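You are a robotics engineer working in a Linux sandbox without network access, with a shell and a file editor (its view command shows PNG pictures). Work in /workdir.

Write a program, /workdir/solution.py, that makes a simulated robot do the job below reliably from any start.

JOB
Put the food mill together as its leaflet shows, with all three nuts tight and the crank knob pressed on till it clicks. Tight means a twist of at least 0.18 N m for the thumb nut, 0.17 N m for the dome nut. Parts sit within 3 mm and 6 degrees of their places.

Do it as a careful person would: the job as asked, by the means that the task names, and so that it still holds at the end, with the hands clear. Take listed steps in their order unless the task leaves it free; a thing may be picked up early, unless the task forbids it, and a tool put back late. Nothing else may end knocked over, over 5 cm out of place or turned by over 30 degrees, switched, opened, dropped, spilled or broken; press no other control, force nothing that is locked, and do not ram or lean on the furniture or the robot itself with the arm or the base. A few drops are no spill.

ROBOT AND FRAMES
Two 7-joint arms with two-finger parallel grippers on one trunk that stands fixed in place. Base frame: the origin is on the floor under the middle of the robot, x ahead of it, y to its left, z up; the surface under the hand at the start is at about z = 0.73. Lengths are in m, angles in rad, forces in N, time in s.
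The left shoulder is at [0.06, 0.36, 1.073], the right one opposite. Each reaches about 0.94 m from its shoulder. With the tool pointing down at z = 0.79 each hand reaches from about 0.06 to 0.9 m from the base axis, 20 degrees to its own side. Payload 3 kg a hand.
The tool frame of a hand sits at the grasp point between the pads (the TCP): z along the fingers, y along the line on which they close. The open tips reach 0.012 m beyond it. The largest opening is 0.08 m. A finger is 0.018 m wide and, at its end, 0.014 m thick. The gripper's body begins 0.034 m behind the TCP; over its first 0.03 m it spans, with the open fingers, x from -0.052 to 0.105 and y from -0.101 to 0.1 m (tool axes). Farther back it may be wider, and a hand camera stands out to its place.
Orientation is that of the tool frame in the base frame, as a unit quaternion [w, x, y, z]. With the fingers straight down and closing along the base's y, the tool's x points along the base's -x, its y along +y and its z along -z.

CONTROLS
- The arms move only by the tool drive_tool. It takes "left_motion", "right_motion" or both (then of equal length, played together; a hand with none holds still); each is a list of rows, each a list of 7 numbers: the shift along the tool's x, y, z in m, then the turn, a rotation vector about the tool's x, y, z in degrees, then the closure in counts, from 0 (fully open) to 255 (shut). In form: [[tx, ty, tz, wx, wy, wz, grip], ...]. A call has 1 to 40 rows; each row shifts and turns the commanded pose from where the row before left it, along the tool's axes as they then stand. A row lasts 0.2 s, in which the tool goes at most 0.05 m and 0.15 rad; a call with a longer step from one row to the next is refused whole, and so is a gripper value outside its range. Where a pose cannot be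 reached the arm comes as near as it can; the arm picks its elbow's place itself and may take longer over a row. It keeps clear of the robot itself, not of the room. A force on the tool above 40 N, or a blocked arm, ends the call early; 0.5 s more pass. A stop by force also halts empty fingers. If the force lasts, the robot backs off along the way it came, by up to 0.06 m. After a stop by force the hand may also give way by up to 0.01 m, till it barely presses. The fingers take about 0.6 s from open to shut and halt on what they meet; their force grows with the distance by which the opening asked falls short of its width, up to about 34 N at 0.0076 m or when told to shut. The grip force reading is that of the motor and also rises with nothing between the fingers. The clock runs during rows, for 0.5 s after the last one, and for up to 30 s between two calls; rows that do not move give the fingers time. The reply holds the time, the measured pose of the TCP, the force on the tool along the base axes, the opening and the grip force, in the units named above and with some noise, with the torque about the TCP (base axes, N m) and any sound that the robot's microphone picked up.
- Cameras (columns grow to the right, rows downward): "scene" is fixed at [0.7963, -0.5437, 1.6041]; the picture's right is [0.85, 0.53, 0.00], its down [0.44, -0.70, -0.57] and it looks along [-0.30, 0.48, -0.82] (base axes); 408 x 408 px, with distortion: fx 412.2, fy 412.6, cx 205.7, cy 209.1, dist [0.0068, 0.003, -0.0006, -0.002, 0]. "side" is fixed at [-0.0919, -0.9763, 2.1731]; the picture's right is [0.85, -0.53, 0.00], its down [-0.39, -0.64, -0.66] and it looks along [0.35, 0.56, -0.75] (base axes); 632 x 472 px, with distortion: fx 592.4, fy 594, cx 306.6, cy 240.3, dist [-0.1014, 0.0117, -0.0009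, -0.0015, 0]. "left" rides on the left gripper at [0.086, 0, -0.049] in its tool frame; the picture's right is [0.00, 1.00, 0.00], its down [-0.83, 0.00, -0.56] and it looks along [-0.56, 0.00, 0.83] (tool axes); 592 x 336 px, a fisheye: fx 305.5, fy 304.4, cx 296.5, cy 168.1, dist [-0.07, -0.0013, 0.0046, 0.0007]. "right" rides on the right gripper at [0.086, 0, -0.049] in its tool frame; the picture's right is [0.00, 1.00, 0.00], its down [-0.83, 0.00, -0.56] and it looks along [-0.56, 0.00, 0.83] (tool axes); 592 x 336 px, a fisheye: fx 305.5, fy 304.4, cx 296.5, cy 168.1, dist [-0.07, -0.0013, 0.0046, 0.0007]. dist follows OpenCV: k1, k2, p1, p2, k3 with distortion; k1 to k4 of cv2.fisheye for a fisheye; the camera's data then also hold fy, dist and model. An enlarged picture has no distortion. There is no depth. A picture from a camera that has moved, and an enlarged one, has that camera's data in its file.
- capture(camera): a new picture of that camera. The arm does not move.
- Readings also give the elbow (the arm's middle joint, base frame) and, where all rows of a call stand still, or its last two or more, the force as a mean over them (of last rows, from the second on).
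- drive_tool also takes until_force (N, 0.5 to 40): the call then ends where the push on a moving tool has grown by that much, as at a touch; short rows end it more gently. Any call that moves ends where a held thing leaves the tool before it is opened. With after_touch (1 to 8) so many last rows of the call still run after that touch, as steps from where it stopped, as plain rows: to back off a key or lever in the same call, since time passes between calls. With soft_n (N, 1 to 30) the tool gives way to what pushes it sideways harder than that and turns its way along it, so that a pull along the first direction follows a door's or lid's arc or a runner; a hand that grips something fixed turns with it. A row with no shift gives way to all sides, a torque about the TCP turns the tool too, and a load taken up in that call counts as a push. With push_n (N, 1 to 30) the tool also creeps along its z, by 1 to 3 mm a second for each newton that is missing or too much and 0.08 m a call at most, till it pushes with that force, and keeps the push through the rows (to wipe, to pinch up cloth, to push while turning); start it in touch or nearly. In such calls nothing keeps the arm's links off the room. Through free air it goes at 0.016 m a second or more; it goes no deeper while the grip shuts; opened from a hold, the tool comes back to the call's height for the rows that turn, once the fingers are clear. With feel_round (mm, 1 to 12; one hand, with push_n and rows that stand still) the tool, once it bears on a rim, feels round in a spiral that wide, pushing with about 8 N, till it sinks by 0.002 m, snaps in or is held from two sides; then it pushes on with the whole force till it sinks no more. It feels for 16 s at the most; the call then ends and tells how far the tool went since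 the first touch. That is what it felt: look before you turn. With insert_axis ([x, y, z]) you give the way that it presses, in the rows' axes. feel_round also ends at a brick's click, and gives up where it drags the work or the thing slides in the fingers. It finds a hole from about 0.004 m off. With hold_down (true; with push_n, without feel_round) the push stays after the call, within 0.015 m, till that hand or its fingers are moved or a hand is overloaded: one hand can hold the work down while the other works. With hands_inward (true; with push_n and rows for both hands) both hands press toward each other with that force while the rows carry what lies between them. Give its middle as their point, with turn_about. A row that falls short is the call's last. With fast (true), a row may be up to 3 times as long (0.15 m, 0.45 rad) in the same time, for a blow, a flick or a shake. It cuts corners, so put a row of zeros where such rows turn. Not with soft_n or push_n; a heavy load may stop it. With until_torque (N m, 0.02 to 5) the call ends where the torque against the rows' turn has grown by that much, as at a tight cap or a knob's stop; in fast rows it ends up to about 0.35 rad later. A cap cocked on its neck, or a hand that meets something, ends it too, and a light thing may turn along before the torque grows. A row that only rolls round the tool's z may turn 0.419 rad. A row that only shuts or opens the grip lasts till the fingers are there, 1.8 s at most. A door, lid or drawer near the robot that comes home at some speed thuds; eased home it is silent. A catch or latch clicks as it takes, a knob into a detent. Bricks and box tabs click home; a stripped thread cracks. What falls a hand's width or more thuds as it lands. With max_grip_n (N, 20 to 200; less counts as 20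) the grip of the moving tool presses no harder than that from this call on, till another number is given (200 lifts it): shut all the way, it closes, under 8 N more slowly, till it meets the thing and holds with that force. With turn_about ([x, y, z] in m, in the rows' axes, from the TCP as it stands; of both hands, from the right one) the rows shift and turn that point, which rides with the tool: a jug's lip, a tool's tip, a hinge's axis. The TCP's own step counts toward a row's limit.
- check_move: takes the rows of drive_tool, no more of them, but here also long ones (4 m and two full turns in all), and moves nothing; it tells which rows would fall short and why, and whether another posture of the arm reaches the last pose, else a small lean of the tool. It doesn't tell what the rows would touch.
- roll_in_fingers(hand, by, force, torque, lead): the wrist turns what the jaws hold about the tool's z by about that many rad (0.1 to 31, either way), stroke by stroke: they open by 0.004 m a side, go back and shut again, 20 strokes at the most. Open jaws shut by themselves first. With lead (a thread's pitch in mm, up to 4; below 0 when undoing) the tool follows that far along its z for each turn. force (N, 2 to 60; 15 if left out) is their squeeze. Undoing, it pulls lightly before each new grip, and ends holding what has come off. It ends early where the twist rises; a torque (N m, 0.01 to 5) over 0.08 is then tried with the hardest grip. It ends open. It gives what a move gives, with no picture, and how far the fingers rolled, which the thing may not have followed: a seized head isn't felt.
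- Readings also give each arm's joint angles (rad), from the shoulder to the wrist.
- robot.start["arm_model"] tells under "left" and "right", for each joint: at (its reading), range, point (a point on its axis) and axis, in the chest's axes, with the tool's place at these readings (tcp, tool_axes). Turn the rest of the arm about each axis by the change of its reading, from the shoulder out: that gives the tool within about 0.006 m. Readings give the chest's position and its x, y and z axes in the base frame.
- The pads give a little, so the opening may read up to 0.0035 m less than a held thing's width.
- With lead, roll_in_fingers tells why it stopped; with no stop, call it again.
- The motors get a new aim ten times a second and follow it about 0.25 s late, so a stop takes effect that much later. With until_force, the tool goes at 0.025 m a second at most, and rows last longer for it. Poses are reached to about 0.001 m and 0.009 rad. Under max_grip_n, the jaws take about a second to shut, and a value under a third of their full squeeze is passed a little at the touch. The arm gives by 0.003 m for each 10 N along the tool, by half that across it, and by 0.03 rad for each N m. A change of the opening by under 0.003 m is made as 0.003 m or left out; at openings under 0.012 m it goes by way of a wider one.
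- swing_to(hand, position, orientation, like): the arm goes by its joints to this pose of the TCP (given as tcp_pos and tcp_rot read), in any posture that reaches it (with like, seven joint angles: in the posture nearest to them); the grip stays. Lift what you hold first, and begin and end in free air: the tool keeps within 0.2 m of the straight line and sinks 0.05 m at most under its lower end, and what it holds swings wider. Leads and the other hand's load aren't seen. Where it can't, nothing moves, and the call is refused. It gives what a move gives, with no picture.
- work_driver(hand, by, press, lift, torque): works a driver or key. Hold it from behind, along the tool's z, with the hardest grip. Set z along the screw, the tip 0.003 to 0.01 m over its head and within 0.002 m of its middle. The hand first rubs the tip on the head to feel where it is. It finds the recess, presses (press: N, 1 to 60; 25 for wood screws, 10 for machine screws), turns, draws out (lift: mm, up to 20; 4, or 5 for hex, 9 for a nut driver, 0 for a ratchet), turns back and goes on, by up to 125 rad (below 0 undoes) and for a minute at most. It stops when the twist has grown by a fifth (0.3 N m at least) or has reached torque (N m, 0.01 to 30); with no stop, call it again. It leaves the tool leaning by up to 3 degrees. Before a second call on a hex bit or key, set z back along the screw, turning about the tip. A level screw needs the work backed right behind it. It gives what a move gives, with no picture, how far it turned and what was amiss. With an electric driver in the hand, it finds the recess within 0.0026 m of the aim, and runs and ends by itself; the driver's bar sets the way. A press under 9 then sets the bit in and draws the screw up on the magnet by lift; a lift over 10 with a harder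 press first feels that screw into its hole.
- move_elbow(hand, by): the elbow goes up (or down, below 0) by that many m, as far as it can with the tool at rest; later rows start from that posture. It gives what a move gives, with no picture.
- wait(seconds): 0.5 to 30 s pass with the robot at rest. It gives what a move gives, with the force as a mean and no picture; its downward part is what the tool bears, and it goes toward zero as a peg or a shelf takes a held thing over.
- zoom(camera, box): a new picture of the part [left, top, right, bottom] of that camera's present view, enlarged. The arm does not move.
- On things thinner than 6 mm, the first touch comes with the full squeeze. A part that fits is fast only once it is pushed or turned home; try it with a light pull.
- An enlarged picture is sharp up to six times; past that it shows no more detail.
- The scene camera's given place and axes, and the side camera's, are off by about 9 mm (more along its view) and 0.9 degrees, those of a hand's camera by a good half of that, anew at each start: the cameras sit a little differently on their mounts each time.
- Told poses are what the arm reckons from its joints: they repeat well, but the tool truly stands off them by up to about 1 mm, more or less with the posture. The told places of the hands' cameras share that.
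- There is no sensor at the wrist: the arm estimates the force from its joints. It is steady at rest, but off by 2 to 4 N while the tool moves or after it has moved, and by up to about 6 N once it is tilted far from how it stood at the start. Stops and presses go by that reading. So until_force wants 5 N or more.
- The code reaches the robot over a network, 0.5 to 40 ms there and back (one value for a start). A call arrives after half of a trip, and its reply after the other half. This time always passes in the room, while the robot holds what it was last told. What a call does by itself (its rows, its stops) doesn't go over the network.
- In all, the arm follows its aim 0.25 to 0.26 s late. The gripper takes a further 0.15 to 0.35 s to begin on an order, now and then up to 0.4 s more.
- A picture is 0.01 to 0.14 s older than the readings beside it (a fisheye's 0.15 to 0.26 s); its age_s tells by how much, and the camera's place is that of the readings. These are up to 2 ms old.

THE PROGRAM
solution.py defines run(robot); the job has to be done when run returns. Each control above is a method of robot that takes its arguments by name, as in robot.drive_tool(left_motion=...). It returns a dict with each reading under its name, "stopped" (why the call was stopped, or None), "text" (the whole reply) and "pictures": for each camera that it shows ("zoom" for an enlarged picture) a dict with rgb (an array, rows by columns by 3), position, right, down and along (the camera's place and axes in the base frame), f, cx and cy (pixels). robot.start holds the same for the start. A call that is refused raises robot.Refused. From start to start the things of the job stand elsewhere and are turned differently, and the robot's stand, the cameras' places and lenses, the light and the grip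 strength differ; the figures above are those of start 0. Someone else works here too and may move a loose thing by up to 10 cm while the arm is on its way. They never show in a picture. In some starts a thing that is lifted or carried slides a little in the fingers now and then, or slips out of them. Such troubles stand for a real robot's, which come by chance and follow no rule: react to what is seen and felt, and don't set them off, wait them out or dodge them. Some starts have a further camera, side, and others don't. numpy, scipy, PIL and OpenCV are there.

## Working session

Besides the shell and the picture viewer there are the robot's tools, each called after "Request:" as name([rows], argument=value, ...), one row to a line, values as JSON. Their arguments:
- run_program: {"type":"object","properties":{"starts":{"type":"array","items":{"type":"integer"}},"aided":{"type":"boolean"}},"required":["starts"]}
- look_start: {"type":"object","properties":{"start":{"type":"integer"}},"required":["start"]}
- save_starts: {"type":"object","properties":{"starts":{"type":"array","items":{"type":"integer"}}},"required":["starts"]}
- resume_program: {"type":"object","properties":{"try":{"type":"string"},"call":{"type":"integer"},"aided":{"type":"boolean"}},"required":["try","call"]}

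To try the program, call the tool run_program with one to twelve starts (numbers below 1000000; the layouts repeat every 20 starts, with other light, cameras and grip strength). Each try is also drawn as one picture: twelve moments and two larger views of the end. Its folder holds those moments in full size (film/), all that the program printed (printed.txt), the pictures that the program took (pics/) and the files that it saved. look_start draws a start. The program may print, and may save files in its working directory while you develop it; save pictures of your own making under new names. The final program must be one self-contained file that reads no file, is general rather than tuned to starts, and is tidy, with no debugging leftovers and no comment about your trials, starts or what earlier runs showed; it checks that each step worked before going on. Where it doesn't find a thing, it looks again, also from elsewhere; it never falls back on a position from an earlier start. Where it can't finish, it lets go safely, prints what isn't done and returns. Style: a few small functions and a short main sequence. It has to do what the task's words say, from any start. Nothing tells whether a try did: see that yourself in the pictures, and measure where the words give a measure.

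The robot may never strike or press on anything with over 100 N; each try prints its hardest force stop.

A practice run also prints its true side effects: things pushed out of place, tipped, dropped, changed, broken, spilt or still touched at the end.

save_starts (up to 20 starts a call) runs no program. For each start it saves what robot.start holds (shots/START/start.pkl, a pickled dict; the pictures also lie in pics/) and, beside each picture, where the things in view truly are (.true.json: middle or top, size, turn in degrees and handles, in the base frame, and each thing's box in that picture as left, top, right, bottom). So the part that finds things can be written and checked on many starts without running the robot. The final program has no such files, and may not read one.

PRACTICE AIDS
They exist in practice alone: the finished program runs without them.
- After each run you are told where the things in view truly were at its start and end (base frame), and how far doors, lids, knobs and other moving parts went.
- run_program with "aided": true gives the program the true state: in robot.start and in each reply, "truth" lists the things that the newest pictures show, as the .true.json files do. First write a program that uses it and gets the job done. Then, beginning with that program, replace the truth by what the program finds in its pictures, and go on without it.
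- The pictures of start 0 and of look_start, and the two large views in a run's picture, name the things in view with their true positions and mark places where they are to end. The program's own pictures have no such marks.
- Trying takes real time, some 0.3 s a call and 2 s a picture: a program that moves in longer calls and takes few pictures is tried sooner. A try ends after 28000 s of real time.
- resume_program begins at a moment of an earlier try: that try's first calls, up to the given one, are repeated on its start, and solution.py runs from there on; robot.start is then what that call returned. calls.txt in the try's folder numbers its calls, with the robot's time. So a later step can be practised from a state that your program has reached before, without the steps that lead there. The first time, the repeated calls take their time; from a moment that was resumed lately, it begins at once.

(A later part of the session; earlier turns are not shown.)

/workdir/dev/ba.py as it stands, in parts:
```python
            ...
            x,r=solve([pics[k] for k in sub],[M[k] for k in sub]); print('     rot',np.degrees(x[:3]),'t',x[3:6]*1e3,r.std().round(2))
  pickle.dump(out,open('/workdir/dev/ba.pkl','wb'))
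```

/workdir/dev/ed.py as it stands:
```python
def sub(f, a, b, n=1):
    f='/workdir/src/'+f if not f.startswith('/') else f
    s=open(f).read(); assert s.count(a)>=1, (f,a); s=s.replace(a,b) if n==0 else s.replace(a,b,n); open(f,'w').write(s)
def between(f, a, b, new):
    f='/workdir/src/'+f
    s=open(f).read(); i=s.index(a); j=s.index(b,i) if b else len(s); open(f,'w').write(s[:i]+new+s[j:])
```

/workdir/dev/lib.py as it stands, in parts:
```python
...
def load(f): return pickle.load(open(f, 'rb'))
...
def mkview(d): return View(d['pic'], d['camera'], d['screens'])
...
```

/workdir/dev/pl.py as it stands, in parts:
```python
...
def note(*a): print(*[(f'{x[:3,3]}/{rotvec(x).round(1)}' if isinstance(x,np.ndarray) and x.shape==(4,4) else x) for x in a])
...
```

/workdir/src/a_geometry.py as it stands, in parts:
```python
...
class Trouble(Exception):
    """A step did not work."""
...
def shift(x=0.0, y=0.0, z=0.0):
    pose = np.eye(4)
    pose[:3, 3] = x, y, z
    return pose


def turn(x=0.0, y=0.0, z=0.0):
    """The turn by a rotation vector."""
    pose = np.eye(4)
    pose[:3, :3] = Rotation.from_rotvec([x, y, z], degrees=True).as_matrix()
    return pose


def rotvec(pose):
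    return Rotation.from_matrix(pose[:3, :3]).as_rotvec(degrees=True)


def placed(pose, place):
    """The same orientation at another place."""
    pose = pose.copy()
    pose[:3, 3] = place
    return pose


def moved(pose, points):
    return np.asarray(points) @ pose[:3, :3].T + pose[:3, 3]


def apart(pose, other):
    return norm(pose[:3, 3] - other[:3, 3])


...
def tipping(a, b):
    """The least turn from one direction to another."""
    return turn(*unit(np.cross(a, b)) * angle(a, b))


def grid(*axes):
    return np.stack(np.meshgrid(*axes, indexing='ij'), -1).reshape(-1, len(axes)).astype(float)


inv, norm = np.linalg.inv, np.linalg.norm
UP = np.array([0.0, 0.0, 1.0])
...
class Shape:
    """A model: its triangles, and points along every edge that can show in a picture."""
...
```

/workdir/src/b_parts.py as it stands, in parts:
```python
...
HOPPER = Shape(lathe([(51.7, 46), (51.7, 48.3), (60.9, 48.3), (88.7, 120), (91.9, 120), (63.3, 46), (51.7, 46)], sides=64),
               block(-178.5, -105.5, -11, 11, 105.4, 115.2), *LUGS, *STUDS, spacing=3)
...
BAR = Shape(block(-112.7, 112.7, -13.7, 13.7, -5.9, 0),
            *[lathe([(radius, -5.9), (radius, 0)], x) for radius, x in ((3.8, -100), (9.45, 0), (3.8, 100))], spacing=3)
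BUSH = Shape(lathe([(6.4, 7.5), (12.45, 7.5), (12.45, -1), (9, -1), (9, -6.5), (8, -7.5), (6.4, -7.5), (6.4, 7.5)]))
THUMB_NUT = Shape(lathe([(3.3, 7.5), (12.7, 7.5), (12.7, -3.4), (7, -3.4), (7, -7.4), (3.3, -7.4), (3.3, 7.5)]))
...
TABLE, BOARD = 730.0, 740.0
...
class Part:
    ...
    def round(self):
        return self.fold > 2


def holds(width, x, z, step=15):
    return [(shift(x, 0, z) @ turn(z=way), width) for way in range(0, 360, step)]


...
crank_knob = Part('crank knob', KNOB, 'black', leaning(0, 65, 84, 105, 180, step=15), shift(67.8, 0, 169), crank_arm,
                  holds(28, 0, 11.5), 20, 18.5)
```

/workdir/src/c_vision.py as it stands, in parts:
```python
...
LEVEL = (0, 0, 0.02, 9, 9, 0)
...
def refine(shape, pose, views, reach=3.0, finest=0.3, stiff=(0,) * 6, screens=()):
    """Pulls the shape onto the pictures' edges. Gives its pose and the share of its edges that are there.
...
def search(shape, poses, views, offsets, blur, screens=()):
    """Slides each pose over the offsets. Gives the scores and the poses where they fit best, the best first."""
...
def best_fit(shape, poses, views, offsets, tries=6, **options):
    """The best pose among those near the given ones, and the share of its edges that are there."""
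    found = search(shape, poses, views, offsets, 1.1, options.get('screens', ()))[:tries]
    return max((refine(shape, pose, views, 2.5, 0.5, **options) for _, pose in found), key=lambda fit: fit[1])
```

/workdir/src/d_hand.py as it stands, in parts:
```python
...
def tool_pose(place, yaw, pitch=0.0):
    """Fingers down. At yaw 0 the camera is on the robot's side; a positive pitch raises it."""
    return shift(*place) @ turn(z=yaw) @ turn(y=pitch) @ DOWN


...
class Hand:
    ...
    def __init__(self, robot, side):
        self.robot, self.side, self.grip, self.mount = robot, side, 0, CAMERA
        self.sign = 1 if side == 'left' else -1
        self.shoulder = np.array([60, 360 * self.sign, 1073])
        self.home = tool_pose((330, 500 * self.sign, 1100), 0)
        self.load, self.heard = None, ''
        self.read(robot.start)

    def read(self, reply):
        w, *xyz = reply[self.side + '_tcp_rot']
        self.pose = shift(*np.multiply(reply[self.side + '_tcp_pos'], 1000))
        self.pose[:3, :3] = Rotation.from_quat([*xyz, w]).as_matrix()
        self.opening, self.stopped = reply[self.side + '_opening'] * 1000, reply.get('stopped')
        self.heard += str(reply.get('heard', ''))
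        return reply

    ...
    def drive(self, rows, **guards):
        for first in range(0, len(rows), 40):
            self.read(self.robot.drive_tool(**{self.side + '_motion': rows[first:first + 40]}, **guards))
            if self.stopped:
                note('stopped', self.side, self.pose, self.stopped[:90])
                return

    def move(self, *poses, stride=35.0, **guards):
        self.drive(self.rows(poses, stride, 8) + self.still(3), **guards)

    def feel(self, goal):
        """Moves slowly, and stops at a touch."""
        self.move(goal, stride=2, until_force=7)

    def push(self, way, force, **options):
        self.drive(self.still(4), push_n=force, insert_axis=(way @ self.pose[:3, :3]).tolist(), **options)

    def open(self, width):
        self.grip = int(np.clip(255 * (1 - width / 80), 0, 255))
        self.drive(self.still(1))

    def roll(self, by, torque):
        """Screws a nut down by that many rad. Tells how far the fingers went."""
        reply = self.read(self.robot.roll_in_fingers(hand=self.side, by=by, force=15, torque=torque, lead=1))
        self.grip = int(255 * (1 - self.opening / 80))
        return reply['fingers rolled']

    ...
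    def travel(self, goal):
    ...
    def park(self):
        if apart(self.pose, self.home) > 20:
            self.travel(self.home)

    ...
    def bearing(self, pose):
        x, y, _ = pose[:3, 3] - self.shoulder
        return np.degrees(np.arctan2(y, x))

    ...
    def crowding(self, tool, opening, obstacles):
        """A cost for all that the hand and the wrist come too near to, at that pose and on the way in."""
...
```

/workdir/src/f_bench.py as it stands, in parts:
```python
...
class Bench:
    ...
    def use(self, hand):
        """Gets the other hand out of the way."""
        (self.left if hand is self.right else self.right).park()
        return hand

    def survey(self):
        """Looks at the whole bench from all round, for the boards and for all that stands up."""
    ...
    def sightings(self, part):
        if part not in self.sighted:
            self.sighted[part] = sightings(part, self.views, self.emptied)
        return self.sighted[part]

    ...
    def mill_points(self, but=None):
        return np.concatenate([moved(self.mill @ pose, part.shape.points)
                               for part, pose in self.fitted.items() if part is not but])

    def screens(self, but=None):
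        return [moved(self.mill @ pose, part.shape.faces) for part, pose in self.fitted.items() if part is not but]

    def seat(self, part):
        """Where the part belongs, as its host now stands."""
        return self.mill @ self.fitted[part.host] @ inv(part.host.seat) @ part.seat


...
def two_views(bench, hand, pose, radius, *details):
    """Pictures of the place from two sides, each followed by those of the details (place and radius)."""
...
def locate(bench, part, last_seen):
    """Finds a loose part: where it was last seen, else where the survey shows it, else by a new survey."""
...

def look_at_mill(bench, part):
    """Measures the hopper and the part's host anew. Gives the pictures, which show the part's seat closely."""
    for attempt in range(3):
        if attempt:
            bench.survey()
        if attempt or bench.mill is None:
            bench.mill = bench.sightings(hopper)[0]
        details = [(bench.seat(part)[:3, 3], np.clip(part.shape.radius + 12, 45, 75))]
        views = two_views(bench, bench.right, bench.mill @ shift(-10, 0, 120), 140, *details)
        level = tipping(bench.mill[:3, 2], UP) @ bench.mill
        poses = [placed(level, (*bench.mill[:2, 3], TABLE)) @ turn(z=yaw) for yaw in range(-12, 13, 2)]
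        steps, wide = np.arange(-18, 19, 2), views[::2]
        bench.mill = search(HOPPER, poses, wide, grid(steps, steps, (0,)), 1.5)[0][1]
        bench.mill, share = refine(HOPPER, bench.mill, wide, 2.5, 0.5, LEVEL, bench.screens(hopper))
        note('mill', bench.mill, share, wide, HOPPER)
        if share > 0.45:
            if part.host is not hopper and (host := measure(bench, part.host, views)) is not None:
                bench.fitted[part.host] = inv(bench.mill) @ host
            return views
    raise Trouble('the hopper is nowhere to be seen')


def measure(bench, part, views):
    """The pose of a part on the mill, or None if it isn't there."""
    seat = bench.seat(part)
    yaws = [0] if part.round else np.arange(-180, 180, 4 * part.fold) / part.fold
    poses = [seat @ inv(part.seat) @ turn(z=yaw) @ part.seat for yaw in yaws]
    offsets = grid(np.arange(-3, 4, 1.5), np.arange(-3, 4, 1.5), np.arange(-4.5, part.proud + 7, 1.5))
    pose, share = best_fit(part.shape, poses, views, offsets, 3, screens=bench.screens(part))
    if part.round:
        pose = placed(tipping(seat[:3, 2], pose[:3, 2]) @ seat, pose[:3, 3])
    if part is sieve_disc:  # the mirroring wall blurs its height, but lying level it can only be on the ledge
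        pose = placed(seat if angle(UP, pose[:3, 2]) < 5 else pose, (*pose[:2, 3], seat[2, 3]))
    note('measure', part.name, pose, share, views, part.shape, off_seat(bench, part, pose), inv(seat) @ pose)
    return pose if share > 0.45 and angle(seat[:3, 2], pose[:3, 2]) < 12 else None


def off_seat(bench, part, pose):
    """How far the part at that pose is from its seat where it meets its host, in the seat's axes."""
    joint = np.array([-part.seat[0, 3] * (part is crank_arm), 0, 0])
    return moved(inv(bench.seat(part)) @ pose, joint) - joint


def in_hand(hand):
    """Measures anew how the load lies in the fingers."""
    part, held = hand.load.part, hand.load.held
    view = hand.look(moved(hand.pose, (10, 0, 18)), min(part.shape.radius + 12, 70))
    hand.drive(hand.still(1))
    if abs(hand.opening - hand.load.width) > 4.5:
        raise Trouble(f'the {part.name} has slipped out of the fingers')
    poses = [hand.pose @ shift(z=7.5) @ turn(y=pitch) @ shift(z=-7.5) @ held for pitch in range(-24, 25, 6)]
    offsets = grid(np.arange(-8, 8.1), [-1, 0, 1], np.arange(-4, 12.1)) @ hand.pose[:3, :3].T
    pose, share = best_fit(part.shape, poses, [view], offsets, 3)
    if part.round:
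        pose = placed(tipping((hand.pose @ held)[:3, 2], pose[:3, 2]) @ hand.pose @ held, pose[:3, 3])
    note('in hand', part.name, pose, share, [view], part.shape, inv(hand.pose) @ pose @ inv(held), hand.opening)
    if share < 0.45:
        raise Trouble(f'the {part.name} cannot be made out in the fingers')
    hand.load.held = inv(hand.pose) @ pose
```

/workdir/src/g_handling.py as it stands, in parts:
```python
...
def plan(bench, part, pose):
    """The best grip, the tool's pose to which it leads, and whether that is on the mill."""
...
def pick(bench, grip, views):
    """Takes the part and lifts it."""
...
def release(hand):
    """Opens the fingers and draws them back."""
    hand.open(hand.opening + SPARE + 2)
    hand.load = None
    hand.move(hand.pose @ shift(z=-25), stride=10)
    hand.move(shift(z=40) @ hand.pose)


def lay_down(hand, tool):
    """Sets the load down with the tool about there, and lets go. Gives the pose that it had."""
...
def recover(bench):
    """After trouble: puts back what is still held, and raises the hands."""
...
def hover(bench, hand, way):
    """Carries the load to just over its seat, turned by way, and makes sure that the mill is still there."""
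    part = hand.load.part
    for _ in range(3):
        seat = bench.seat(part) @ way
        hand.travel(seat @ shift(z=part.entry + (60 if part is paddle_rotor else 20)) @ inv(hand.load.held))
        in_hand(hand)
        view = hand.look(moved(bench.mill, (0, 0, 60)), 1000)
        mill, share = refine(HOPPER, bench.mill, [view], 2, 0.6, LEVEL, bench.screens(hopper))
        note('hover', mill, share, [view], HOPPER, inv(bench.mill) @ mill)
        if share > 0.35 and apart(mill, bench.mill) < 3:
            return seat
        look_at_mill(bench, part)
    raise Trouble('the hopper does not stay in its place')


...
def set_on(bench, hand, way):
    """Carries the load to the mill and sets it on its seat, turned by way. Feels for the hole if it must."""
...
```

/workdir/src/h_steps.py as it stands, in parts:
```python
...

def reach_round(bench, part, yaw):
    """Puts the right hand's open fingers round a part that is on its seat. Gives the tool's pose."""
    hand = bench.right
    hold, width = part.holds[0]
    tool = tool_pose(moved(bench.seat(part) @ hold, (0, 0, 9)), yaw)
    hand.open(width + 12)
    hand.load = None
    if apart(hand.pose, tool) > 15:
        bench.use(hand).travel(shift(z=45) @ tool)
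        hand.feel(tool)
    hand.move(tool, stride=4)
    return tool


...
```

```bash
cd /workdir && python - <<'EOF'
import sys; sys.path.insert(0,'/workdir/dev')
from ed import *
sub('b_parts.py',"BUSH = Shape(","BARRED_HOPPER = Shape(HOPPER.faces, moved(shift(z=129) @ turn(z=90), BAR.faces), spacing=3)\nBUSH = Shape(")
sub('b_parts.py',"holds(28, 0, 11.5), 20, 18.5)","holds(28, 0, 11.5), 20, 3)")
sub('d_hand.py',"""            if self.stopped:
                note('stopped', self.side, self.pose, self.stopped[:90])
                return""","""            if self.stopped:
                note('stopped', self.side, self.pose, self.stopped[:90])
                if self.load and 'left the tool' in self.stopped:
                    raise Trouble(f'the {self.load.part.name} has slipped out of the fingers')
                return""")
between('f_bench.py',"    def screens(","    def seat(",'''    def screens(self, *but):
        return [moved(self.mill @ pose, part.shape.faces) for part, pose in self.fitted.items() if part not in but]

    def refine_mill(self, views):
        shape = BARRED_HOPPER if cross_bar in self.fitted else HOPPER
        return refine(shape, self.mill, views, 3, 0.5, LEVEL, self.screens(hopper, cross_bar))

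''')
between('f_bench.py',"def look_at_mill","def measure",'''def look_at_mill(bench, part):
    """Measures the hopper anew. Gives the pictures, which also show the part's seat closely."""
    for attempt in range(3):
        if attempt:
            bench.survey()
        if attempt or bench.mill is None:
            bench.mill = bench.sightings(hopper)[0]
        detail = bench.seat(part)[:3, 3], np.clip(part.shape.radius + 12, 45, 75)
        views = two_views(bench, bench.right, bench.mill @ shift(-10, 0, 120), 140, detail)
        level = placed(tipping(bench.mill[:3, 2], UP) @ bench.mill, (*bench.mill[:2, 3], TABLE))
        steps = np.arange(-18, 19, 2)
        bench.mill = search(HOPPER, [level @ turn(z=yaw) for yaw in range(-12, 13, 2)], views[::2],
                            grid(steps, steps, (0,)), 1.5)[0][1]
        bench.mill, share = bench.refine_mill(views[::2])
        note('mill', bench.mill, share, views[::2], HOPPER)
        if share > 0.45:
            return views
    raise Trouble('the hopper is nowhere to be seen')


def look_at_seat(bench, part):
    """Measures the hopper, and the part's host if that is free to turn."""
    views = look_at_mill(bench, part)
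    if not part.host.round and part.host is not hopper:
        if (pose := measure(bench, part.host, views)) is None:
            raise Trouble(f'the {part.host.name} is not on its seat')
        bench.fitted[part.host] = inv(bench.mill) @ pose


''')
sub('f_bench.py',"def in_hand(hand):","def in_hand(bench, hand):")
sub('f_bench.py',"pose, share = best_fit(part.shape, poses, [view], offsets, 3)\n","pose, share = best_fit(part.shape, poses, [view], offsets, 3, screens=bench.screens())\n")
sub('g_handling.py',"in_hand(hand)","in_hand(bench, hand)",0)
sub('g_handling.py',"mill, share = refine(HOPPER, bench.mill, [view], 2, 0.6, LEVEL, bench.screens(hopper))","mill, share = bench.refine_mill([view])")
sub('g_handling.py',"look_at_mill(bench, part)","look_at_seat(bench, part)")
between('h_steps.py',"def reach_round","STEPS =",'''def reach_round(bench, part, pose, yaw):
    """Puts the right hand's open fingers round a part that stands on the mill at that pose. Gives the tool's pose."""
    hand = bench.right
    hold, width = part.holds[0]
    tool = tool_pose((*pose[:2, 3], (bench.seat(part) @ hold)[2, 3] + 9), yaw)
    hand.load = None
    hand.open(width + 12)
    if apart(hand.pose, tool) > 15:
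        bench.use(hand).travel(shift(z=45) @ tool)
        hand.feel(tool)
    hand.move(tool, stride=4)
    return tool


def screw_down(hand, tool, stretch):
    """Turns a nut till it is tight. After each stretch of so many rad the tool goes back to its pose."""
    turned = 0
    while turned < 75:
        turned += hand.roll(stretch, 0.21)
        note('rolled', turned, hand.pose[:3, 3] - tool[:3, 3], hand.stopped)
        stopped = hand.stopped
        hand.move(tool)
        if stopped and 'twist' in stopped:
            note('last', hand.roll(0.9, 0.3), hand.stopped)
        if stopped:
            return 'twist' in stopped
    return False


def tighten_thumb_nut(bench, part, pose):
    hand = bench.right
    tight = screw_down(hand, reach_round(bench, part, pose, hand.bearing(pose) + 100), 5)
    hand.move(shift(z=60) @ hand.pose, stride=15)
    return tight


def tighten_dome_nut(bench, part, pose):
    """The rotor turns with this nut, so the left fingertips stand in the crank's way."""
    right, left, axis = bench.right, bench.left, placed(np.eye(4), bench.mill[:3, 3])
    stops = {way: axis @ turn(z=way) @ tool_pose((-74, 0, 150), 0, -55)
             for way in left.bearing(axis) + np.array([0, -12, 12, -25, 25, -40])}
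    way = min(stops, key=lambda way: left.crowding(stops[way], 0, bench.mill_points()) + abs(way - left.bearing(axis)) / 9)
    tool = reach_round(bench, part, pose, way + 208)
    left.open(0)
    left.travel(stops[way] @ shift(z=-110))
    left.move(stops[way], stride=5, until_force=9)
    note('stop', way, left.bearing(axis), inv(stops[way]) @ left.pose)
    tight = apart(left.pose, stops[way]) < 5 and screw_down(right, tool, 1)
    left.move(left.pose @ shift(z=-110), stride=12)
    left.park()
    if tight:
        back = (rotvec(bench.mill)[2] - way - 19) % 360 - 180
        middle = right.bearing(axis) + 60
        right.move(tool_pose(right.pose[:3, 3], middle - back / 2))
        right.open(0)
        right.move(tool_pose(right.pose[:3, 3], middle + back / 2))
        right.open(40)
    right.move(shift(z=60) @ right.pose, stride=15)
    return tight


def press_knob(bench, part, pose):
    hand = bench.right
    if not hand.load:
        reach_round(bench, part, pose, hand.bearing(pose))
        hand.open(0)
    for force in (12, 16, 20, 24, 28):
        if not hand.clicked:
            hand.push(-pose[:3, 2], force)
            note('pressed', force, hand.pose, hand.clicked)
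    hand.move(shift(z=1.5) @ hand.pose)
    release(hand)
    return hand.clicked


def let_go(bench, part, pose):
    release(next(hand for hand in bench.hands if hand.load))
    return True


# ---------------------------------------------------------------- the job

def bring(bench, part, last_seen):
    """Takes the part to its seat, laying it down anew on the way if it lies badly. Gives its pose, still held."""
    for _ in range(5):
        pose, views = locate(bench, part, last_seen.get(part))
        last_seen[part] = pose
        grip, goal, onto_mill = plan(bench, part, pose)
        pick(bench, grip, views)
        grip.hand.clicked = False
        if onto_mill:
            set_on(bench, grip.hand, inv(bench.seat(part)) @ goal @ grip.held)
            return grip.hand.pose @ grip.hand.load.held
        last_seen[part] = lay_down(grip.hand, goal)
    raise Trouble(f'the {part.name} does not come to lie so that it can be fitted')


def fit(bench, part, fasten):
    """Does one step of the leaflet, and tries again until the pictures show the part on its seat."""
    last_seen, pose = {}, None
    for attempt in range(7):
        try:
            if pose is None:
                if bench.mill is None or part.host in (paddle_rotor, crank_arm):
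                    look_at_seat(bench, part)
                pose = last_seen[part] = bring(bench, part, last_seen)
            fast = fasten(bench, part, pose)
            pose = measure(bench, part, look_at_mill(bench, part))
            off = np.inf if pose is None else norm(off_seat(bench, part, pose))
            if fast and off < (4 if fasten is let_go else 7):
                bench.fitted[part] = inv(bench.mill) @ pose
                return
            if off > 10:
                pose = None
            raise Trouble(f'the {part.name} is not yet home')
        except (Trouble, bench.right.robot.Refused) as trouble:
            print(f'Trouble: {trouble}.')
            note('TROUBLE', trouble)
            recover(bench)
            if fasten is let_go:
                pose = None
    raise Trouble(f'the {part.name} could not be fitted')


''')
sub('d_hand.py',"self.load, self.heard = None, ''","self.load, self.clicked = None, False")
sub('d_hand.py',"        self.heard += str(reply.get('heard', ''))\n","        self.clicked |= any(sound in str(reply.get('heard')) for sound in ('snap', 'click'))\n")
EOF
./build.sh; cat > dev/t8.py <<'EOF'
from pl import *
import lib
for run,ns in (('019_start2',(42,57,66,68)),('019_start16',(40,49,58,60))):
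    for n in ns:
        D=load(f'/workdir/runs/{run}/n{n:03d}.pkl'); V=[mkview(v) for v in D['views']]; m=D['args'][1]
        p,s=refine(BARRED_HOPPER,m,V,3,.5,LEVEL); print(n,m[:3,3],rotvec(m)[2].round(2),'->',p[:3,3],rotvec(p)[2].round(2),round(s,2))
EOF
cd dev; python t8.py; ls -l --time-style=full-iso ../runs/019_start2/{ring001.pkl,log.txt} | cut -c30-; free -m | head -2
```

```text
42 [ 596.08 -187.74  729.64] 1.34 -> [ 596.6  -187.8   729.53] 1.34 0.71
57 [ 595.52 -186.3   729.67] 0.8 -> [ 595.9  -186.25  729.53] 2.44 0.7
66 [ 604.95 -189.48  729.67] -8.56 -> [ 605.18 -189.51  729.53] -8.53 0.68
68 [ 604.89 -189.63  729.63] -8.58 -> [ 605.16 -189.61  729.44] -8.51 0.69
40 [ 654.04 -281.47  730.33] -0.9 -> [ 654.29 -281.53  730.51] -0.93 0.71
49 [ 654.41 -281.23  730.32] -0.8 -> [ 654.61 -281.21  730.49] -0.77 0.7
58 [ 653.55 -282.61  730.34] -1.56 -> [ 653.76 -282.62  730.51] -1.55 0.68
60 [ 653.54 -282.47  730.32] -1.57 -> [ 653.73 -282.48  730.49] -1.55 0.68
2833 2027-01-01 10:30:58.116969470 +0000 ../runs/019_start2/log.txt
7655 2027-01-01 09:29:08.337212020 +0000 ../runs/019_start2/ring001.pkl
               total        used        free      shared  buff/cache   available
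Mem:            3984         411        3498          13         302        3572
```

Request:
run_program(starts=[0,1,6,9,10,11,15,19])

```text
start 0: the program ran to its end; ended at 345 s after 139 calls; force stops 0; side effects: none; picture: runs/020_start0/film.png
truly, at the start (base frame, m): mill hopper middle [0.581, -0.252, 0.799], turned -91.0 degrees; sieve disc middle [0.675, 0.125, 0.757], turned 90.0 degrees; paddle rotor middle [0.675, -0.025, 0.797], turned -90.0 degrees; cross bar middle [0.575, 0.05, 0.751], turned -90.0 degrees; bearing bush middle [0.51, -0.06, 0.747], turned 90.0 degrees; crank arm middle [0.51, 0.121, 0.763], turned -90.0 degrees; thumb nut middle [0.405, 0.186, 0.74], turned 80.0 degrees; thumb nut middle [0.399, 0.082, 0.737], turned -122.0 degrees; dome nut middle [0.464, 0.161, 0.748], turned -122.0 degrees; crank knob middle [0.531, 0.0, 0.753], turned -87.0 degrees; shaker beaker middle [0.63, 0.27, 0.796], turned -90.0 degrees; sealing ring middle [0.527, 0.275, 0.75], turned 90.0 degrees; mill parts board middle [0.58, 0.05, 0.744], turned -90.0 degrees; mixing wheel middle [0.442, 0.275, 0.754], turned 90.0 degrees; shaker lid middle [0.527, 0.368, 0.766], turned 90.0 degrees; drying board middle [0.487, 0.32, 0.739], turned -90.0 degrees
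truly, at the end (base frame, m): mill hopper middle [0.581, -0.252, 0.799], turned -91.0 degrees; sieve disc middle [0.675, 0.125, 0.757], turned 90.0 degrees; paddle rotor middle [0.675, -0.025, 0.797], turned -90.0 degrees; cross bar middle [0.576, 0.05, 0.751], turned -90.0 degrees; bearing bush middle [0.51, -0.06, 0.747], turned 90.0 degrees; crank arm middle [0.511, 0.1, 0.763], turned -88.0 degrees; thumb nut middle [0.406, 0.189, 0.741], turned 82.0 degrees; thumb nut middle [0.399, 0.082, 0.737], turned -122.0 degrees; dome nut middle [0.463, 0.161, 0.748], turned -127.0 degrees; crank knob middle [0.46, -0.004, 0.761], turned -128.0 degrees; goat cheese round middle [0.417, 0.573, 0.748], turned 90.0 degrees; goat cheese round middle [0.417, 0.639, 0.748], turned 90.0 degrees; spout cap middle [0.442, 0.36, 0.748], turned 90.0 degrees; tea towel middle [0.538, -0.529, 0.759], its own corners [[0.687, -0.484, 0.737], [0.55, -0.507, 0.737], [0.418, -0.603, 0.748], [0.509, -0.542, 0.788]], 19% lying open; shaker lid middle [0.527, 0.368, 0.766], turned 90.0 degrees; lamb patty middle [0.517, 0.607, 0.747], turned 90.0 degrees
thumb nut ok after 0 lays, 0 troubles
crank arm ok after 0 lays, 0 troubles
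dome nut ok after 0 lays, 0 troubles
crank knob ok after 1 lays, 0 troubles

start 1: the program ran to its end; ended at 1284 s after 518 calls; force stops 0; side effects: none; picture: runs/020_start1/film.png
truly, at the start (base frame, m): mill hopper middle [0.499, -0.14, 0.799], turned -90.0 degrees; sieve disc middle [0.575, 0.225, 0.757], turned 90.0 degrees; paddle rotor middle [0.575, 0.075, 0.797], turned -90.0 degrees; cross bar middle [0.475, 0.15, 0.751], turned -90.0 degrees; bearing bush middle [0.43, -0.03, 0.737], turned -73.0 degrees; crank arm middle [0.422, 0.252, 0.763], turned 73.0 degrees; thumb nut middle [0.324, 0.304, 0.74], turned 180.0 degrees; thumb nut middle [0.291, 0.155, 0.737], turned 10.0 degrees; dome nut middle [0.362, 0.123, 0.748], turned 157.0 degrees; crank knob middle [0.41, 0.105, 0.761], turned 90.0 degrees; shaker beaker middle [0.53, 0.37, 0.796], turned -90.0 degrees; sealing ring middle [0.427, 0.375, 0.75], turned 90.0 degrees; mill parts board middle [0.48, 0.15, 0.744], turned -90.0 degrees; shaker lid middle [0.427, 0.468, 0.766], turned 90.0 degrees; food mill leaflet middle [0.835, -0.213, 0.863], turned -103.0 degrees; mixing wheel middle [0.342, 0.375, 0.754], turned 90.0 degrees
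truly, at the end (base frame, m): mill hopper middle [0.499, -0.14, 0.799], turned -90.0 degrees; sieve disc middle [0.575, 0.225, 0.757], turned 90.0 degrees; paddle rotor middle [0.575, 0.075, 0.797], turned -90.0 degrees; cross bar middle [0.475, 0.15, 0.751], turned -90.0 degrees; bearing bush middle [0.43, -0.03, 0.737], turned -73.0 degrees; crank arm middle [0.42, 0.251, 0.763], turned 74.0 degrees; thumb nut middle [0.401, 0.042, 0.747], turned 166.0 degrees; thumb nut middle [0.291, 0.155, 0.737], turned 10.0 degrees; dome nut middle [0.362, 0.123, 0.748], turned 157.0 degrees; crank knob middle [0.41, 0.105, 0.761], turned 90.0 degrees; shaker lid middle [0.427, 0.468, 0.766], turned 90.0 degrees; spout cap middle [0.342, 0.46, 0.748], turned 90.0 degrees; tea towel middle [0.438, -0.429, 0.759], its own corners [[0.587, -0.384, 0.737], [0.45, -0.407, 0.737], [0.318, -0.503, 0.748], [0.409, -0.442, 0.788]], 19% lying open; mixing wheel middle [0.342, 0.375, 0.754], turned 90.0 degrees; drying board middle [0.387, 0.42, 0.739], turned -90.0 degrees; sealing ring middle [0.427, 0.375, 0.75], turned 90.0 degrees
bearing bush FAILED
thumb nut ok after 1 lays, 0 troubles
crank arm ok after 0 lays, 1 troubles

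start 6: the program ran to its end; ended at 357 s after 134 calls; force stops 0; side effects: none; picture: runs/020_start6/film.png
truly, at the start (base frame, m): mill hopper middle [0.502, -0.14, 0.799], turned -90.0 degrees; sieve disc middle [0.575, 0.225, 0.757], turned 90.0 degrees; paddle rotor middle [0.575, 0.075, 0.797], turned -90.0 degrees; cross bar middle [0.475, 0.15, 0.751], turned -90.0 degrees; bearing bush middle [0.41, 0.04, 0.747], turned 90.0 degrees; crank arm middle [0.426, 0.313, 0.745], turned 178.0 degrees; thumb nut middle [0.343, 0.286, 0.747], turned -109.0 degrees; thumb nut middle [0.301, 0.202, 0.742], turned 87.0 degrees; dome nut middle [0.282, 0.078, 0.738], turned 79.0 degrees; crank knob middle [0.41, 0.105, 0.761], turned 90.0 degrees; shaker beaker middle [0.53, 0.37, 0.796], turned -90.0 degrees; gravy shaker leaflet middle [0.844, 0.37, 0.863], turned -90.0 degrees; sealing ring middle [0.427, 0.375, 0.75], turned 90.0 degrees; mill parts board middle [0.48, 0.15, 0.744], turned -90.0 degrees; shaker lid middle [0.427, 0.468, 0.766], turned 90.0 degrees; food mill leaflet middle [0.793, -0.154, 0.863], turned -91.0 degrees
truly, at the end (base frame, m): mill hopper middle [0.502, -0.14, 0.799], turned -90.0 degrees; sieve disc middle [0.575, 0.225, 0.757], turned 90.0 degrees; paddle rotor middle [0.575, 0.075, 0.797], turned -90.0 degrees; cross bar middle [0.475, 0.15, 0.751], turned -90.0 degrees; bearing bush middle [0.41, 0.04, 0.747], turned 90.0 degrees; crank arm middle [0.345, -0.052, 0.745], turned -119.0 degrees; thumb nut middle [0.343, 0.286, 0.747], turned -109.0 degrees; thumb nut middle [0.351, 0.045, 0.747], turned 168.0 degrees; dome nut middle [0.282, 0.078, 0.738], turned 79.0 degrees; crank knob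 middle [0.41, 0.105, 0.761], turned 90.0 degrees; shaker lid middle [0.427, 0.468, 0.766], turned 90.0 degrees; spout cap middle [0.342, 0.46, 0.748], turned 90.0 degrees; tea towel middle [0.438, -0.429, 0.759], its own corners [[0.587, -0.384, 0.737], [0.45, -0.407, 0.737], [0.318, -0.503, 0.748], [0.409, -0.442, 0.788]], 19% lying open; mixing wheel middle [0.342, 0.375, 0.754], turned 90.0 degrees; drying board middle [0.387, 0.42, 0.739], turned -90.0 degrees; sealing ring middle [0.427, 0.375, 0.75], turned 90.0 degrees
thumb nut ok after 1 lays, 1 troubles
crank arm ok after 1 lays, 0 troubles

start 9: the program ran to its end; ended at 371 s after 143 calls; force stops 0; side effects: none; picture: runs/020_start9/film.png
truly, at the start (base frame, m): mill hopper middle [0.609, -0.174, 0.799], turned -83.0 degrees; sieve disc middle [0.719, 0.2, 0.757], turned 91.0 degrees; paddle rotor middle [0.722, 0.051, 0.797], turned -89.0 degrees; cross bar middle [0.621, 0.124, 0.751], turned -89.0 degrees; bearing bush middle [0.558, 0.012, 0.747], turned 91.0 degrees; crank arm middle [0.58, 0.293, 0.745], turned 7.0 degrees; thumb nut middle [0.508, 0.038, 0.747], turned 30.0 degrees; thumb nut middle [0.453, 0.051, 0.74], turned 21.0 degrees; dome nut middle [0.549, 0.12, 0.748], turned -170.0 degrees; crank knob middle [0.558, 0.067, 0.753], turned 42.0 degrees; shaker beaker middle [0.68, 0.32, 0.796], turned -90.0 degrees; sealing ring middle [0.569, 0.348, 0.75], turned 91.0 degrees; mill parts board middle [0.626, 0.124, 0.744], turned -89.0 degrees; mixing wheel middle [0.484, 0.346, 0.754], turned 91.0 degrees; shaker lid middle [0.567, 0.44, 0.766], turned 91.0 degrees; drying board middle [0.528, 0.392, 0.739], turned -89.0 degrees
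truly, at the end (base frame, m): mill hopper middle [0.609, -0.174, 0.799], turned -83.0 degrees; sieve disc middle [0.72, 0.201, 0.757], turned 91.0 degrees; paddle rotor middle [0.723, 0.051, 0.797], turned -89.0 degrees; cross bar middle [0.621, 0.124, 0.751], turned -89.0 degrees; bearing bush middle [0.558, 0.012, 0.747], turned 91.0 degrees; crank arm middle [0.514, 0.203, 0.755], turned -31.0 degrees; thumb nut middle [0.508, 0.038, 0.747], turned 30.0 degrees; thumb nut middle [0.453, 0.05, 0.74], turned 21.0 degrees; dome nut middle [0.549, 0.12, 0.748], turned -170.0 degrees; crank knob middle [0.499, 0.105, 0.761], turned 82.0 degrees; spout cap middle [0.482, 0.431, 0.748], turned 91.0 degrees; goat cheese round middle [0.467, 0.623, 0.748], turned 90.0 degrees; mixing wheel middle [0.484, 0.346, 0.754], turned 91.0 degrees; shaker lid middle [0.567, 0.44, 0.766], turned 91.0 degrees; goat cheese round middle [0.467, 0.689, 0.748], turned 90.0 degrees; tea towel middle [0.588, -0.479, 0.759], its own corners [[0.737, -0.434, 0.737], [0.6, -0.457, 0.737], [0.468, -0.553, 0.748], [0.559, -0.492, 0.788]], 19% lying open
thumb nut ok after 0 lays, 0 troubles
crank arm ok after 1 lays, 0 troubles
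crank knob ok after 1 lays, 0 troubles

start 10: the program ran to its end; ended at 517 s after 205 calls; force stops 0; side effects: none; picture: runs/020_start10/film.png
truly, at the start (base frame, m): mill hopper middle [0.477, -0.231, 0.799], turned -90.0 degrees; sieve disc middle [0.575, 0.125, 0.757], turned 90.0 degrees; paddle rotor middle [0.561, 0.002, 0.791], turned -170.0 degrees; cross bar middle [0.475, 0.05, 0.751], turned -90.0 degrees; bearing bush middle [0.421, -0.087, 0.747], turned 101.0 degrees; crank arm middle [0.389, 0.071, 0.758], turned 133.0 degrees; thumb nut middle [0.294, 0.172, 0.737], turned -133.0 degrees; thumb nut middle [0.433, 0.204, 0.742], turned 1.0 degrees; dome nut middle [0.28, 0.086, 0.738], turned 26.0 degrees; crank knob middle [0.427, -0.017, 0.753], turned -55.0 degrees; shaker beaker middle [0.53, 0.27, 0.796], turned -90.0 degrees; gravy shaker leaflet middle [0.844, 0.27, 0.863], turned -90.0 degrees; sealing ring middle [0.427, 0.275, 0.75], turned 90.0 degrees; food mill leaflet middle [0.777, -0.271, 0.863], turned -95.0 degrees; mill parts board middle [0.48, 0.05, 0.744], turned -90.0 degrees; shaker lid middle [0.427, 0.368, 0.766], turned 90.0 degrees
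truly, at the end (base frame, m): mill hopper middle [0.477, -0.231, 0.799], turned -90.0 degrees; sieve disc middle [0.575, 0.125, 0.757], turned 90.0 degrees; paddle rotor middle [0.561, 0.002, 0.791], turned -170.0 degrees; cross bar middle [0.475, 0.05, 0.751], turned -90.0 degrees; bearing bush middle [0.421, -0.087, 0.747], turned 101.0 degrees; crank arm middle [0.393, 0.074, 0.755], turned 134.0 degrees; thumb nut middle [0.294, 0.172, 0.737], turned -133.0 degrees; thumb nut middle [0.368, -0.056, 0.747], turned 50.0 degrees; dome nut middle [0.28, 0.086, 0.738], turned 26.0 degrees; crank knob middle [0.363, 0.024, 0.761], turned 70.0 degrees; tea towel middle [0.438, -0.529, 0.759], its own corners [[0.588, -0.483, 0.737], [0.45, -0.507, 0.737], [0.318, -0.603, 0.748], [0.409, -0.542, 0.788]], 19% lying open; goat cheese round middle [0.317, 0.573, 0.748], turned 90.0 degrees; shaker lid middle [0.427, 0.368, 0.766], turned 90.0 degrees; spout cap middle [0.342, 0.36, 0.748], turned 90.0 degrees; goat cheese round middle [0.317, 0.639, 0.748], turned 90.0 degrees; lamb patty middle [0.417, 0.607, 0.747], turned 90.0 degrees
thumb nut ok after 1 lays, 1 troubles
crank arm ok after 0 lays, 0 troubles
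crank knob ok after 1 lays, 1 troubles

start 11: the program ran to its end; ended at 902 s after 373 calls; force stops 0; side effects: none; picture: runs/020_start11/film.png
truly, at the start (base frame, m): mill hopper middle [0.467, -0.148, 0.799], turned -92.0 degrees; sieve disc middle [0.525, 0.225, 0.757], turned 90.0 degrees; paddle rotor middle [0.525, 0.075, 0.797], turned -90.0 degrees; cross bar middle [0.425, 0.15, 0.751], turned -90.0 degrees; bearing bush middle [0.364, -0.004, 0.741], turned 121.0 degrees; crank arm middle [0.336, 0.153, 0.755], turned -6.0 degrees; thumb nut middle [0.284, 0.31, 0.742], turned 7.0 degrees; thumb nut middle [0.295, 0.208, 0.747], turned -79.0 degrees; dome nut middle [0.252, 0.135, 0.743], turned -93.0 degrees; crank knob middle [0.36, 0.105, 0.761], turned 90.0 degrees; shaker beaker middle [0.48, 0.37, 0.796], turned -90.0 degrees; food mill leaflet middle [0.777, -0.077, 0.863], turned -88.0 degrees; gravy shaker leaflet middle [0.794, 0.37, 0.863], turned -90.0 degrees; sealing ring middle [0.377, 0.375, 0.75], turned 90.0 degrees; mill parts board middle [0.43, 0.15, 0.744], turned -90.0 degrees; shaker lid middle [0.377, 0.468, 0.766], turned 90.0 degrees
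truly, at the end (base frame, m): mill hopper middle [0.467, -0.148, 0.799], turned -92.0 degrees; sieve disc middle [0.525, 0.225, 0.757], turned 90.0 degrees; paddle rotor middle [0.525, 0.075, 0.797], turned -90.0 degrees; cross bar middle [0.425, 0.15, 0.751], turned -90.0 degrees; bearing bush middle [0.327, 0.079, 0.747], turned -173.0 degrees; crank arm middle [0.336, 0.152, 0.755], turned -6.0 degrees; thumb nut middle [0.345, 0.04, 0.747], turned -56.0 degrees; thumb nut middle [0.295, 0.208, 0.747], turned -79.0 degrees; dome nut middle [0.319, -0.334, 0.748], turned 2.0 degrees; crank knob middle [0.36, 0.105, 0.761], turned 90.0 degrees; shaker lid middle [0.377, 0.468, 0.766], turned 90.0 degrees; spout cap middle [0.292, 0.46, 0.748], turned 90.0 degrees; tea towel middle [0.388, -0.429, 0.759], its own corners [[0.537, -0.384, 0.737], [0.4, -0.407, 0.737], [0.268, -0.503, 0.748], [0.359, -0.442, 0.788]], 19% lying open; shaker beaker middle [0.48, 0.37, 0.796], turned -90.0 degrees; drying board middle [0.337, 0.42, 0.739], turned -90.0 degrees; sealing ring middle [0.377, 0.375, 0.75], turned 90.0 degrees
bearing bush ok after 1 lays, 0 troubles
thumb nut ok after 1 lays, 0 troubles
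crank arm ok after 0 lays, 0 troubles
dome nut FAILED

start 15: the program ran to its end; ended at 974 s after 422 calls; force stops 0; side effects: none; picture: runs/020_start15/film.png
truly, at the start (base frame, m): mill hopper middle [0.57, -0.194, 0.799], turned -86.0 degrees; sieve disc middle [0.675, 0.175, 0.757], turned 90.0 degrees; paddle rotor middle [0.675, 0.025, 0.797], turned -90.0 degrees; cross bar middle [0.575, 0.1, 0.751], turned -90.0 degrees; bearing bush middle [0.51, -0.01, 0.747], turned 90.0 degrees; crank arm middle [0.401, 0.072, 0.745], turned -94.0 degrees; thumb nut middle [0.457, 0.273, 0.743], turned 147.0 degrees; thumb nut middle [0.512, 0.164, 0.747], turned -143.0 degrees; dome nut middle [0.429, -0.012, 0.748], turned 161.0 degrees; crank knob middle [0.529, 0.06, 0.753], turned 161.0 degrees; shaker beaker middle [0.63, 0.32, 0.796], turned -90.0 degrees; sealing ring middle [0.527, 0.325, 0.75], turned 90.0 degrees; mill parts board middle [0.58, 0.1, 0.744], turned -90.0 degrees; mixing wheel middle [0.442, 0.325, 0.754], turned 90.0 degrees; shaker lid middle [0.527, 0.418, 0.766], turned 90.0 degrees; drying board middle [0.487, 0.37, 0.739], turned -90.0 degrees
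truly, at the end (base frame, m): mill hopper middle [0.57, -0.194, 0.799], turned -86.0 degrees; sieve disc middle [0.675, 0.175, 0.757], turned 90.0 degrees; paddle rotor middle [0.675, 0.025, 0.797], turned -90.0 degrees; cross bar middle [0.575, 0.1, 0.751], turned -90.0 degrees; bearing bush middle [0.505, -0.014, 0.747], turned 95.0 degrees; crank arm middle [0.449, -0.1, 0.745], turned -180.0 degrees; thumb nut middle [0.458, 0.044, 0.747], turned 4.0 degrees; thumb nut middle [0.511, 0.164, 0.747], turned -143.0 degrees; dome nut middle [0.43, -0.012, 0.748], turned 162.0 degrees; crank knob middle [0.501, 0.084, 0.761], turned 180.0 degrees; spout cap middle [0.442, 0.41, 0.748], turned 90.0 degrees; goat cheese round middle [0.417, 0.623, 0.748], turned 90.0 degrees; shaker lid middle [0.527, 0.418, 0.766], turned 90.0 degrees; tea towel middle [0.538, -0.479, 0.759], its own corners [[0.688, -0.433, 0.737], [0.55, -0.457, 0.737], [0.418, -0.553, 0.748], [0.509, -0.492, 0.788]], 19% lying open; mixing wheel middle [0.442, 0.325, 0.754], turned 90.0 degrees; goat cheese round middle [0.417, 0.689, 0.748], turned 90.0 degrees
thumb nut ok after 2 lays, 2 troubles
crank arm FAILED
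dome nut ok after 0 lays, 0 troubles
crank knob ok after 2 lays, 3 troubles

start 19: the program ran to its end; ended at 280 s after 103 calls; force stops 0; side effects: none; picture: runs/020_start19/film.png
truly, at the start (base frame, m): mill hopper middle [0.65, -0.077, 0.799], turned -91.0 degrees; sieve disc middle [0.725, 0.275, 0.757], turned 90.0 degrees; paddle rotor middle [0.725, 0.125, 0.797], turned -90.0 degrees; cross bar middle [0.625, 0.2, 0.751], turned -90.0 degrees; bearing bush middle [0.56, 0.09, 0.747], turned 90.0 degrees; crank arm middle [0.534, 0.295, 0.759], turned 8.0 degrees; thumb nut middle [0.45, 0.116, 0.737], turned 57.0 degrees; thumb nut middle [0.51, 0.122, 0.747], turned 17.0 degrees; dome nut middle [0.626, 0.354, 0.744], turned -145.0 degrees; crank knob middle [0.56, 0.155, 0.761], turned 90.0 degrees; shaker beaker middle [0.68, 0.42, 0.796], turned -90.0 degrees; mill parts board middle [0.63, 0.2, 0.744], turned -90.0 degrees; sealing ring middle [0.577, 0.425, 0.75], turned 90.0 degrees; mixing wheel middle [0.492, 0.425, 0.754], turned 90.0 degrees; drying board middle [0.537, 0.47, 0.739], turned -90.0 degrees; shaker lid middle [0.577, 0.518, 0.766], turned 90.0 degrees
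truly, at the end (base frame, m): mill hopper middle [0.65, -0.077, 0.799], turned -91.0 degrees; sieve disc middle [0.725, 0.275, 0.757], turned 90.0 degrees; paddle rotor middle [0.725, 0.125, 0.797], turned -90.0 degrees; cross bar middle [0.625, 0.2, 0.751], turned -90.0 degrees; bearing bush middle [0.56, 0.09, 0.747], turned 90.0 degrees; crank arm middle [0.534, 0.295, 0.759], turned 7.0 degrees; thumb nut middle [0.45, 0.116, 0.737], turned 57.0 degrees; thumb nut middle [0.51, 0.122, 0.747], turned 17.0 degrees; dome nut middle [0.502, 0.24, 0.748], turned -67.0 degrees; crank knob middle [0.56, 0.155, 0.761], turned 90.0 degrees; spout cap middle [0.492, 0.51, 0.748], turned 90.0 degrees; mixing wheel middle [0.492, 0.425, 0.754], turned 90.0 degrees; shaker lid middle [0.577, 0.518, 0.766], turned 90.0 degrees; drying board middle [0.537, 0.47, 0.739], turned -90.0 degrees; sealing ring middle [0.577, 0.425, 0.75], turned 90.0 degrees; goat cheese round middle [0.467, 0.723, 0.748], turned 90.0 degrees
crank arm ok after 0 lays, 0 troubles
dome nut ok after 1 lays, 0 troubles
```

```bash
cd /workdir; sort -k2 -n /tmp/mon.txt | tail -1; cat > dev/lg.sh <<'EOF'
#!/bin/bash
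# lg.sh run_start pattern
grep -E "${2:-.}" /workdir/runs/$1/log.txt | sed -E 's/ +/ /g; s/\[ /[/g; s/ \]/]/g; s/([0-9]\.[0-9])[0-9]/\1/g; s/stopped in row//; s/the force on the tool changed by as much as was asked.*/FORCE/' | cut -c1-${3:-170}
EOF
chmod +x dev/lg.sh; for s in 1 6 10; do echo "--- $s"; dev/lg.sh 020_start$s "TROUBLE|=====|inspect|plan |HEARD|laid|sightings (bear|dome)" 140 | uniq | awk 'NR<=14 || /=====|TROUBLE/' | head -24; done
```

```text
11:22:41 2932 2.69 4.88 2.90 2/168 5618
--- 1
[94] sightings bearing bush [(0.6, 574, 224, 761), (0.6, 412, 218, 750), (0.5, 358, -408, 756), (0.5, 644, 216, 748)]
[132] inspect bearing bush [575.5 224.8 758.4]/[120.4 128.1 -5.8] 0.3 tilt 174.4 #3
[190] sightings bearing bush [(0.6, 574, 224, 761), (0.5, 413, 221, 751), (0.5, 339, -391, 749), (0.4, 486, -376, 765)]
[226] inspect bearing bush [575.3 227.1 759.6]/[-153.7 76.7 21.] 0.2 tilt 164.4 #5
[237] inspect bearing bush [420.5 222.4 740.7]/[-89.9 11.7 140.9] 0.3 tilt 65.0 #6
[249] inspect bearing bush [358.5 -405.2 752.8]/[-29.5 63.7 43.5] 0.3 tilt 68.2 #7
[259] inspect bearing bush [487.6 -376.2 757.9]/[-65.3 53.9 84.5] 0.3 tilt 75.4 #8
[274] inspect bearing bush [638.0 215.8 726.8]/[112.5 1.7 -138.8] 0.4 tilt 78.0 #9
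[274] TROUBLE the bearing bush is nowhere to be seen
[293] inspect bearing bush [575.9 225.5 759.3]/[104.6 139.9 -5.9] 0.3 tilt 173.5 #10
[351] sightings bearing bush [(0.6, 574, 224, 761), (0.5, 412, 219, 749), (0.5, 567, -189, 763), (0.5, 644, 218, 744)]
[390] inspect bearing bush [575.7 225.2 759.4]/[144.8 101.1 -7.3] 0.3 tilt 174.2 #12
[401] inspect bearing bush [420.1 222.6 740.3]/[-89.4 11.6 141.2] 0.4 tilt 64.7 #13
[411] inspect bearing bush [564.5 -189.9 759.1]/[56.5 106.4 -34.4] 0.4 tilt 117.3 #14
[440] TROUBLE the bearing bush is nowhere to be seen
[594] TROUBLE the bearing bush is nowhere to be seen
[748] TROUBLE the bearing bush is nowhere to be seen
[905] TROUBLE the bearing bush is nowhere to be seen
[1060] TROUBLE the bearing bush is nowhere to be seen
[1065] ===== bearing bush FAILED
[1173] ===== thumb nut ok after 1 lays, 0 troubles
[1173] ===== thumb nut plain
[1228] TROUBLE the crank arm has slipped out of the fingers
[1267] ===== crank arm ok after 0 lays, 1 troubles
--- 6
[94] sightings bearing bush [(0.9, 410, 39, 747), (0.5, 708, -131, 747), (0.5, 460, 309, 730), (0.5, 709, 17, 751)]
[94] ===== bearing bush plain
[94] ===== thumb nut plain
[134] inspect thumb nut [301.0 201.9 741.8]/[-124.5 4.6 125.7] 0.8 tilt 89.4 #3
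[134] plan lay right 108.6 22.3 -60 25.5 (175.7 [-2.1 -29.3 0.]) (90.0 [26. -0. 0.]) 0
[142] TROUBLE the right hand did not get where it was sent
[155] inspect thumb nut [301.0 201.8 741.6]/[-125.3 4.1 125.4] 0.8 tilt 89.9 #5
[155] plan lay right 115.1 16.8 84 25.5 (-3.7 [-0.3 -5.9 0.]) (150.0 [-22. -38.1 0.]) 0
[188] laid [359.3 39.9 749.6]/[9.2 40.9 -28.4] [-0.6 0.1 -1.1]
[204] inspect thumb nut [350.7 44.5 746.8]/[-1.7 1.2 107.5] 0.8 tilt 1.7 #9
[204] plan fit right 1.2 0.9 0 (62.4 [-1.6 -0.5 0.]) (15.3 [-0. -0. 0.]) 0
[233] ===== thumb nut ok after 1 lays, 1 troubles
[264] inspect crank arm [427.5 311.5 740.0]/[-0.5 -0.2 177.5] 0.9 tilt 0.3 #13
[264] plan lay right 41.3 1.3 0 8 (27.5 [0.1 -0.3 0.]) (90.0 [0. 0. 0.]) 0
[341] ===== crank arm ok after 1 lays, 0 troubles
[341] ===== dome nut plain
[341] ===== crank knob plain
--- 10
[92] sightings bearing bush [(0.8, 421, -87, 748), (0.6, 573, 124, 761), (0.6, 697, -76, 744), (0.5, 645, 125, 753)]
[92] ===== bearing bush plain
[92] ===== thumb nut plain
[132] inspect thumb nut [432.2 203.4 741.1]/[-40.3 39.6 84.4] 0.9 tilt 51.0 #3
[140] plan lay left 73.7 21.4 48 25.5 (-98.7 [-3.7 -11.1 0.]) (-60.0 [38.1 22. 0.]) 0
[167] laid [359.6 0.2 745.7]/[-4. 3.2 134.8] [0.0 -0.5 0.0]
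[187] inspect thumb nut [360.0 -0.5 746.7]/[-1.3 2. 65.5] 0.8 tilt 2.2 #7
[187] plan fit right 1.4 1.4 0 (50.5 [-2.0 0.9 0.]) (15.0 [-0. 0. 0.]) 0
[200] TROUBLE the thumb nut has been moved
[211] inspect thumb nut [374.8 -15.7 765.4]/[-0. 68.8 0.] 0.2 tilt 68.8 #10
[293] inspect thumb nut [367.1 -55.9 746.6]/[-0.8 1.4 58.8] 0.8 tilt 1.5 #12
[293] plan fit right 5.4 5.4 0 (-16.2 [-1.3 0.7 0.]) (15.0 [-0. 0. 0.]) 0
[326] ===== thumb nut ok after 1 lays, 1 troubles
[360] inspect crank arm [391.1 71.9 752.8]/[-16.2 -33.7 129.4] 0.9 tilt 29.6 #16
[384] ===== crank arm ok after 0 lays, 0 troubles
[384] ===== dome nut plain
[427] TROUBLE the crank knob has slipped out of the fingers
[512] ===== crank knob ok after 1 lays, 1 troubles
```

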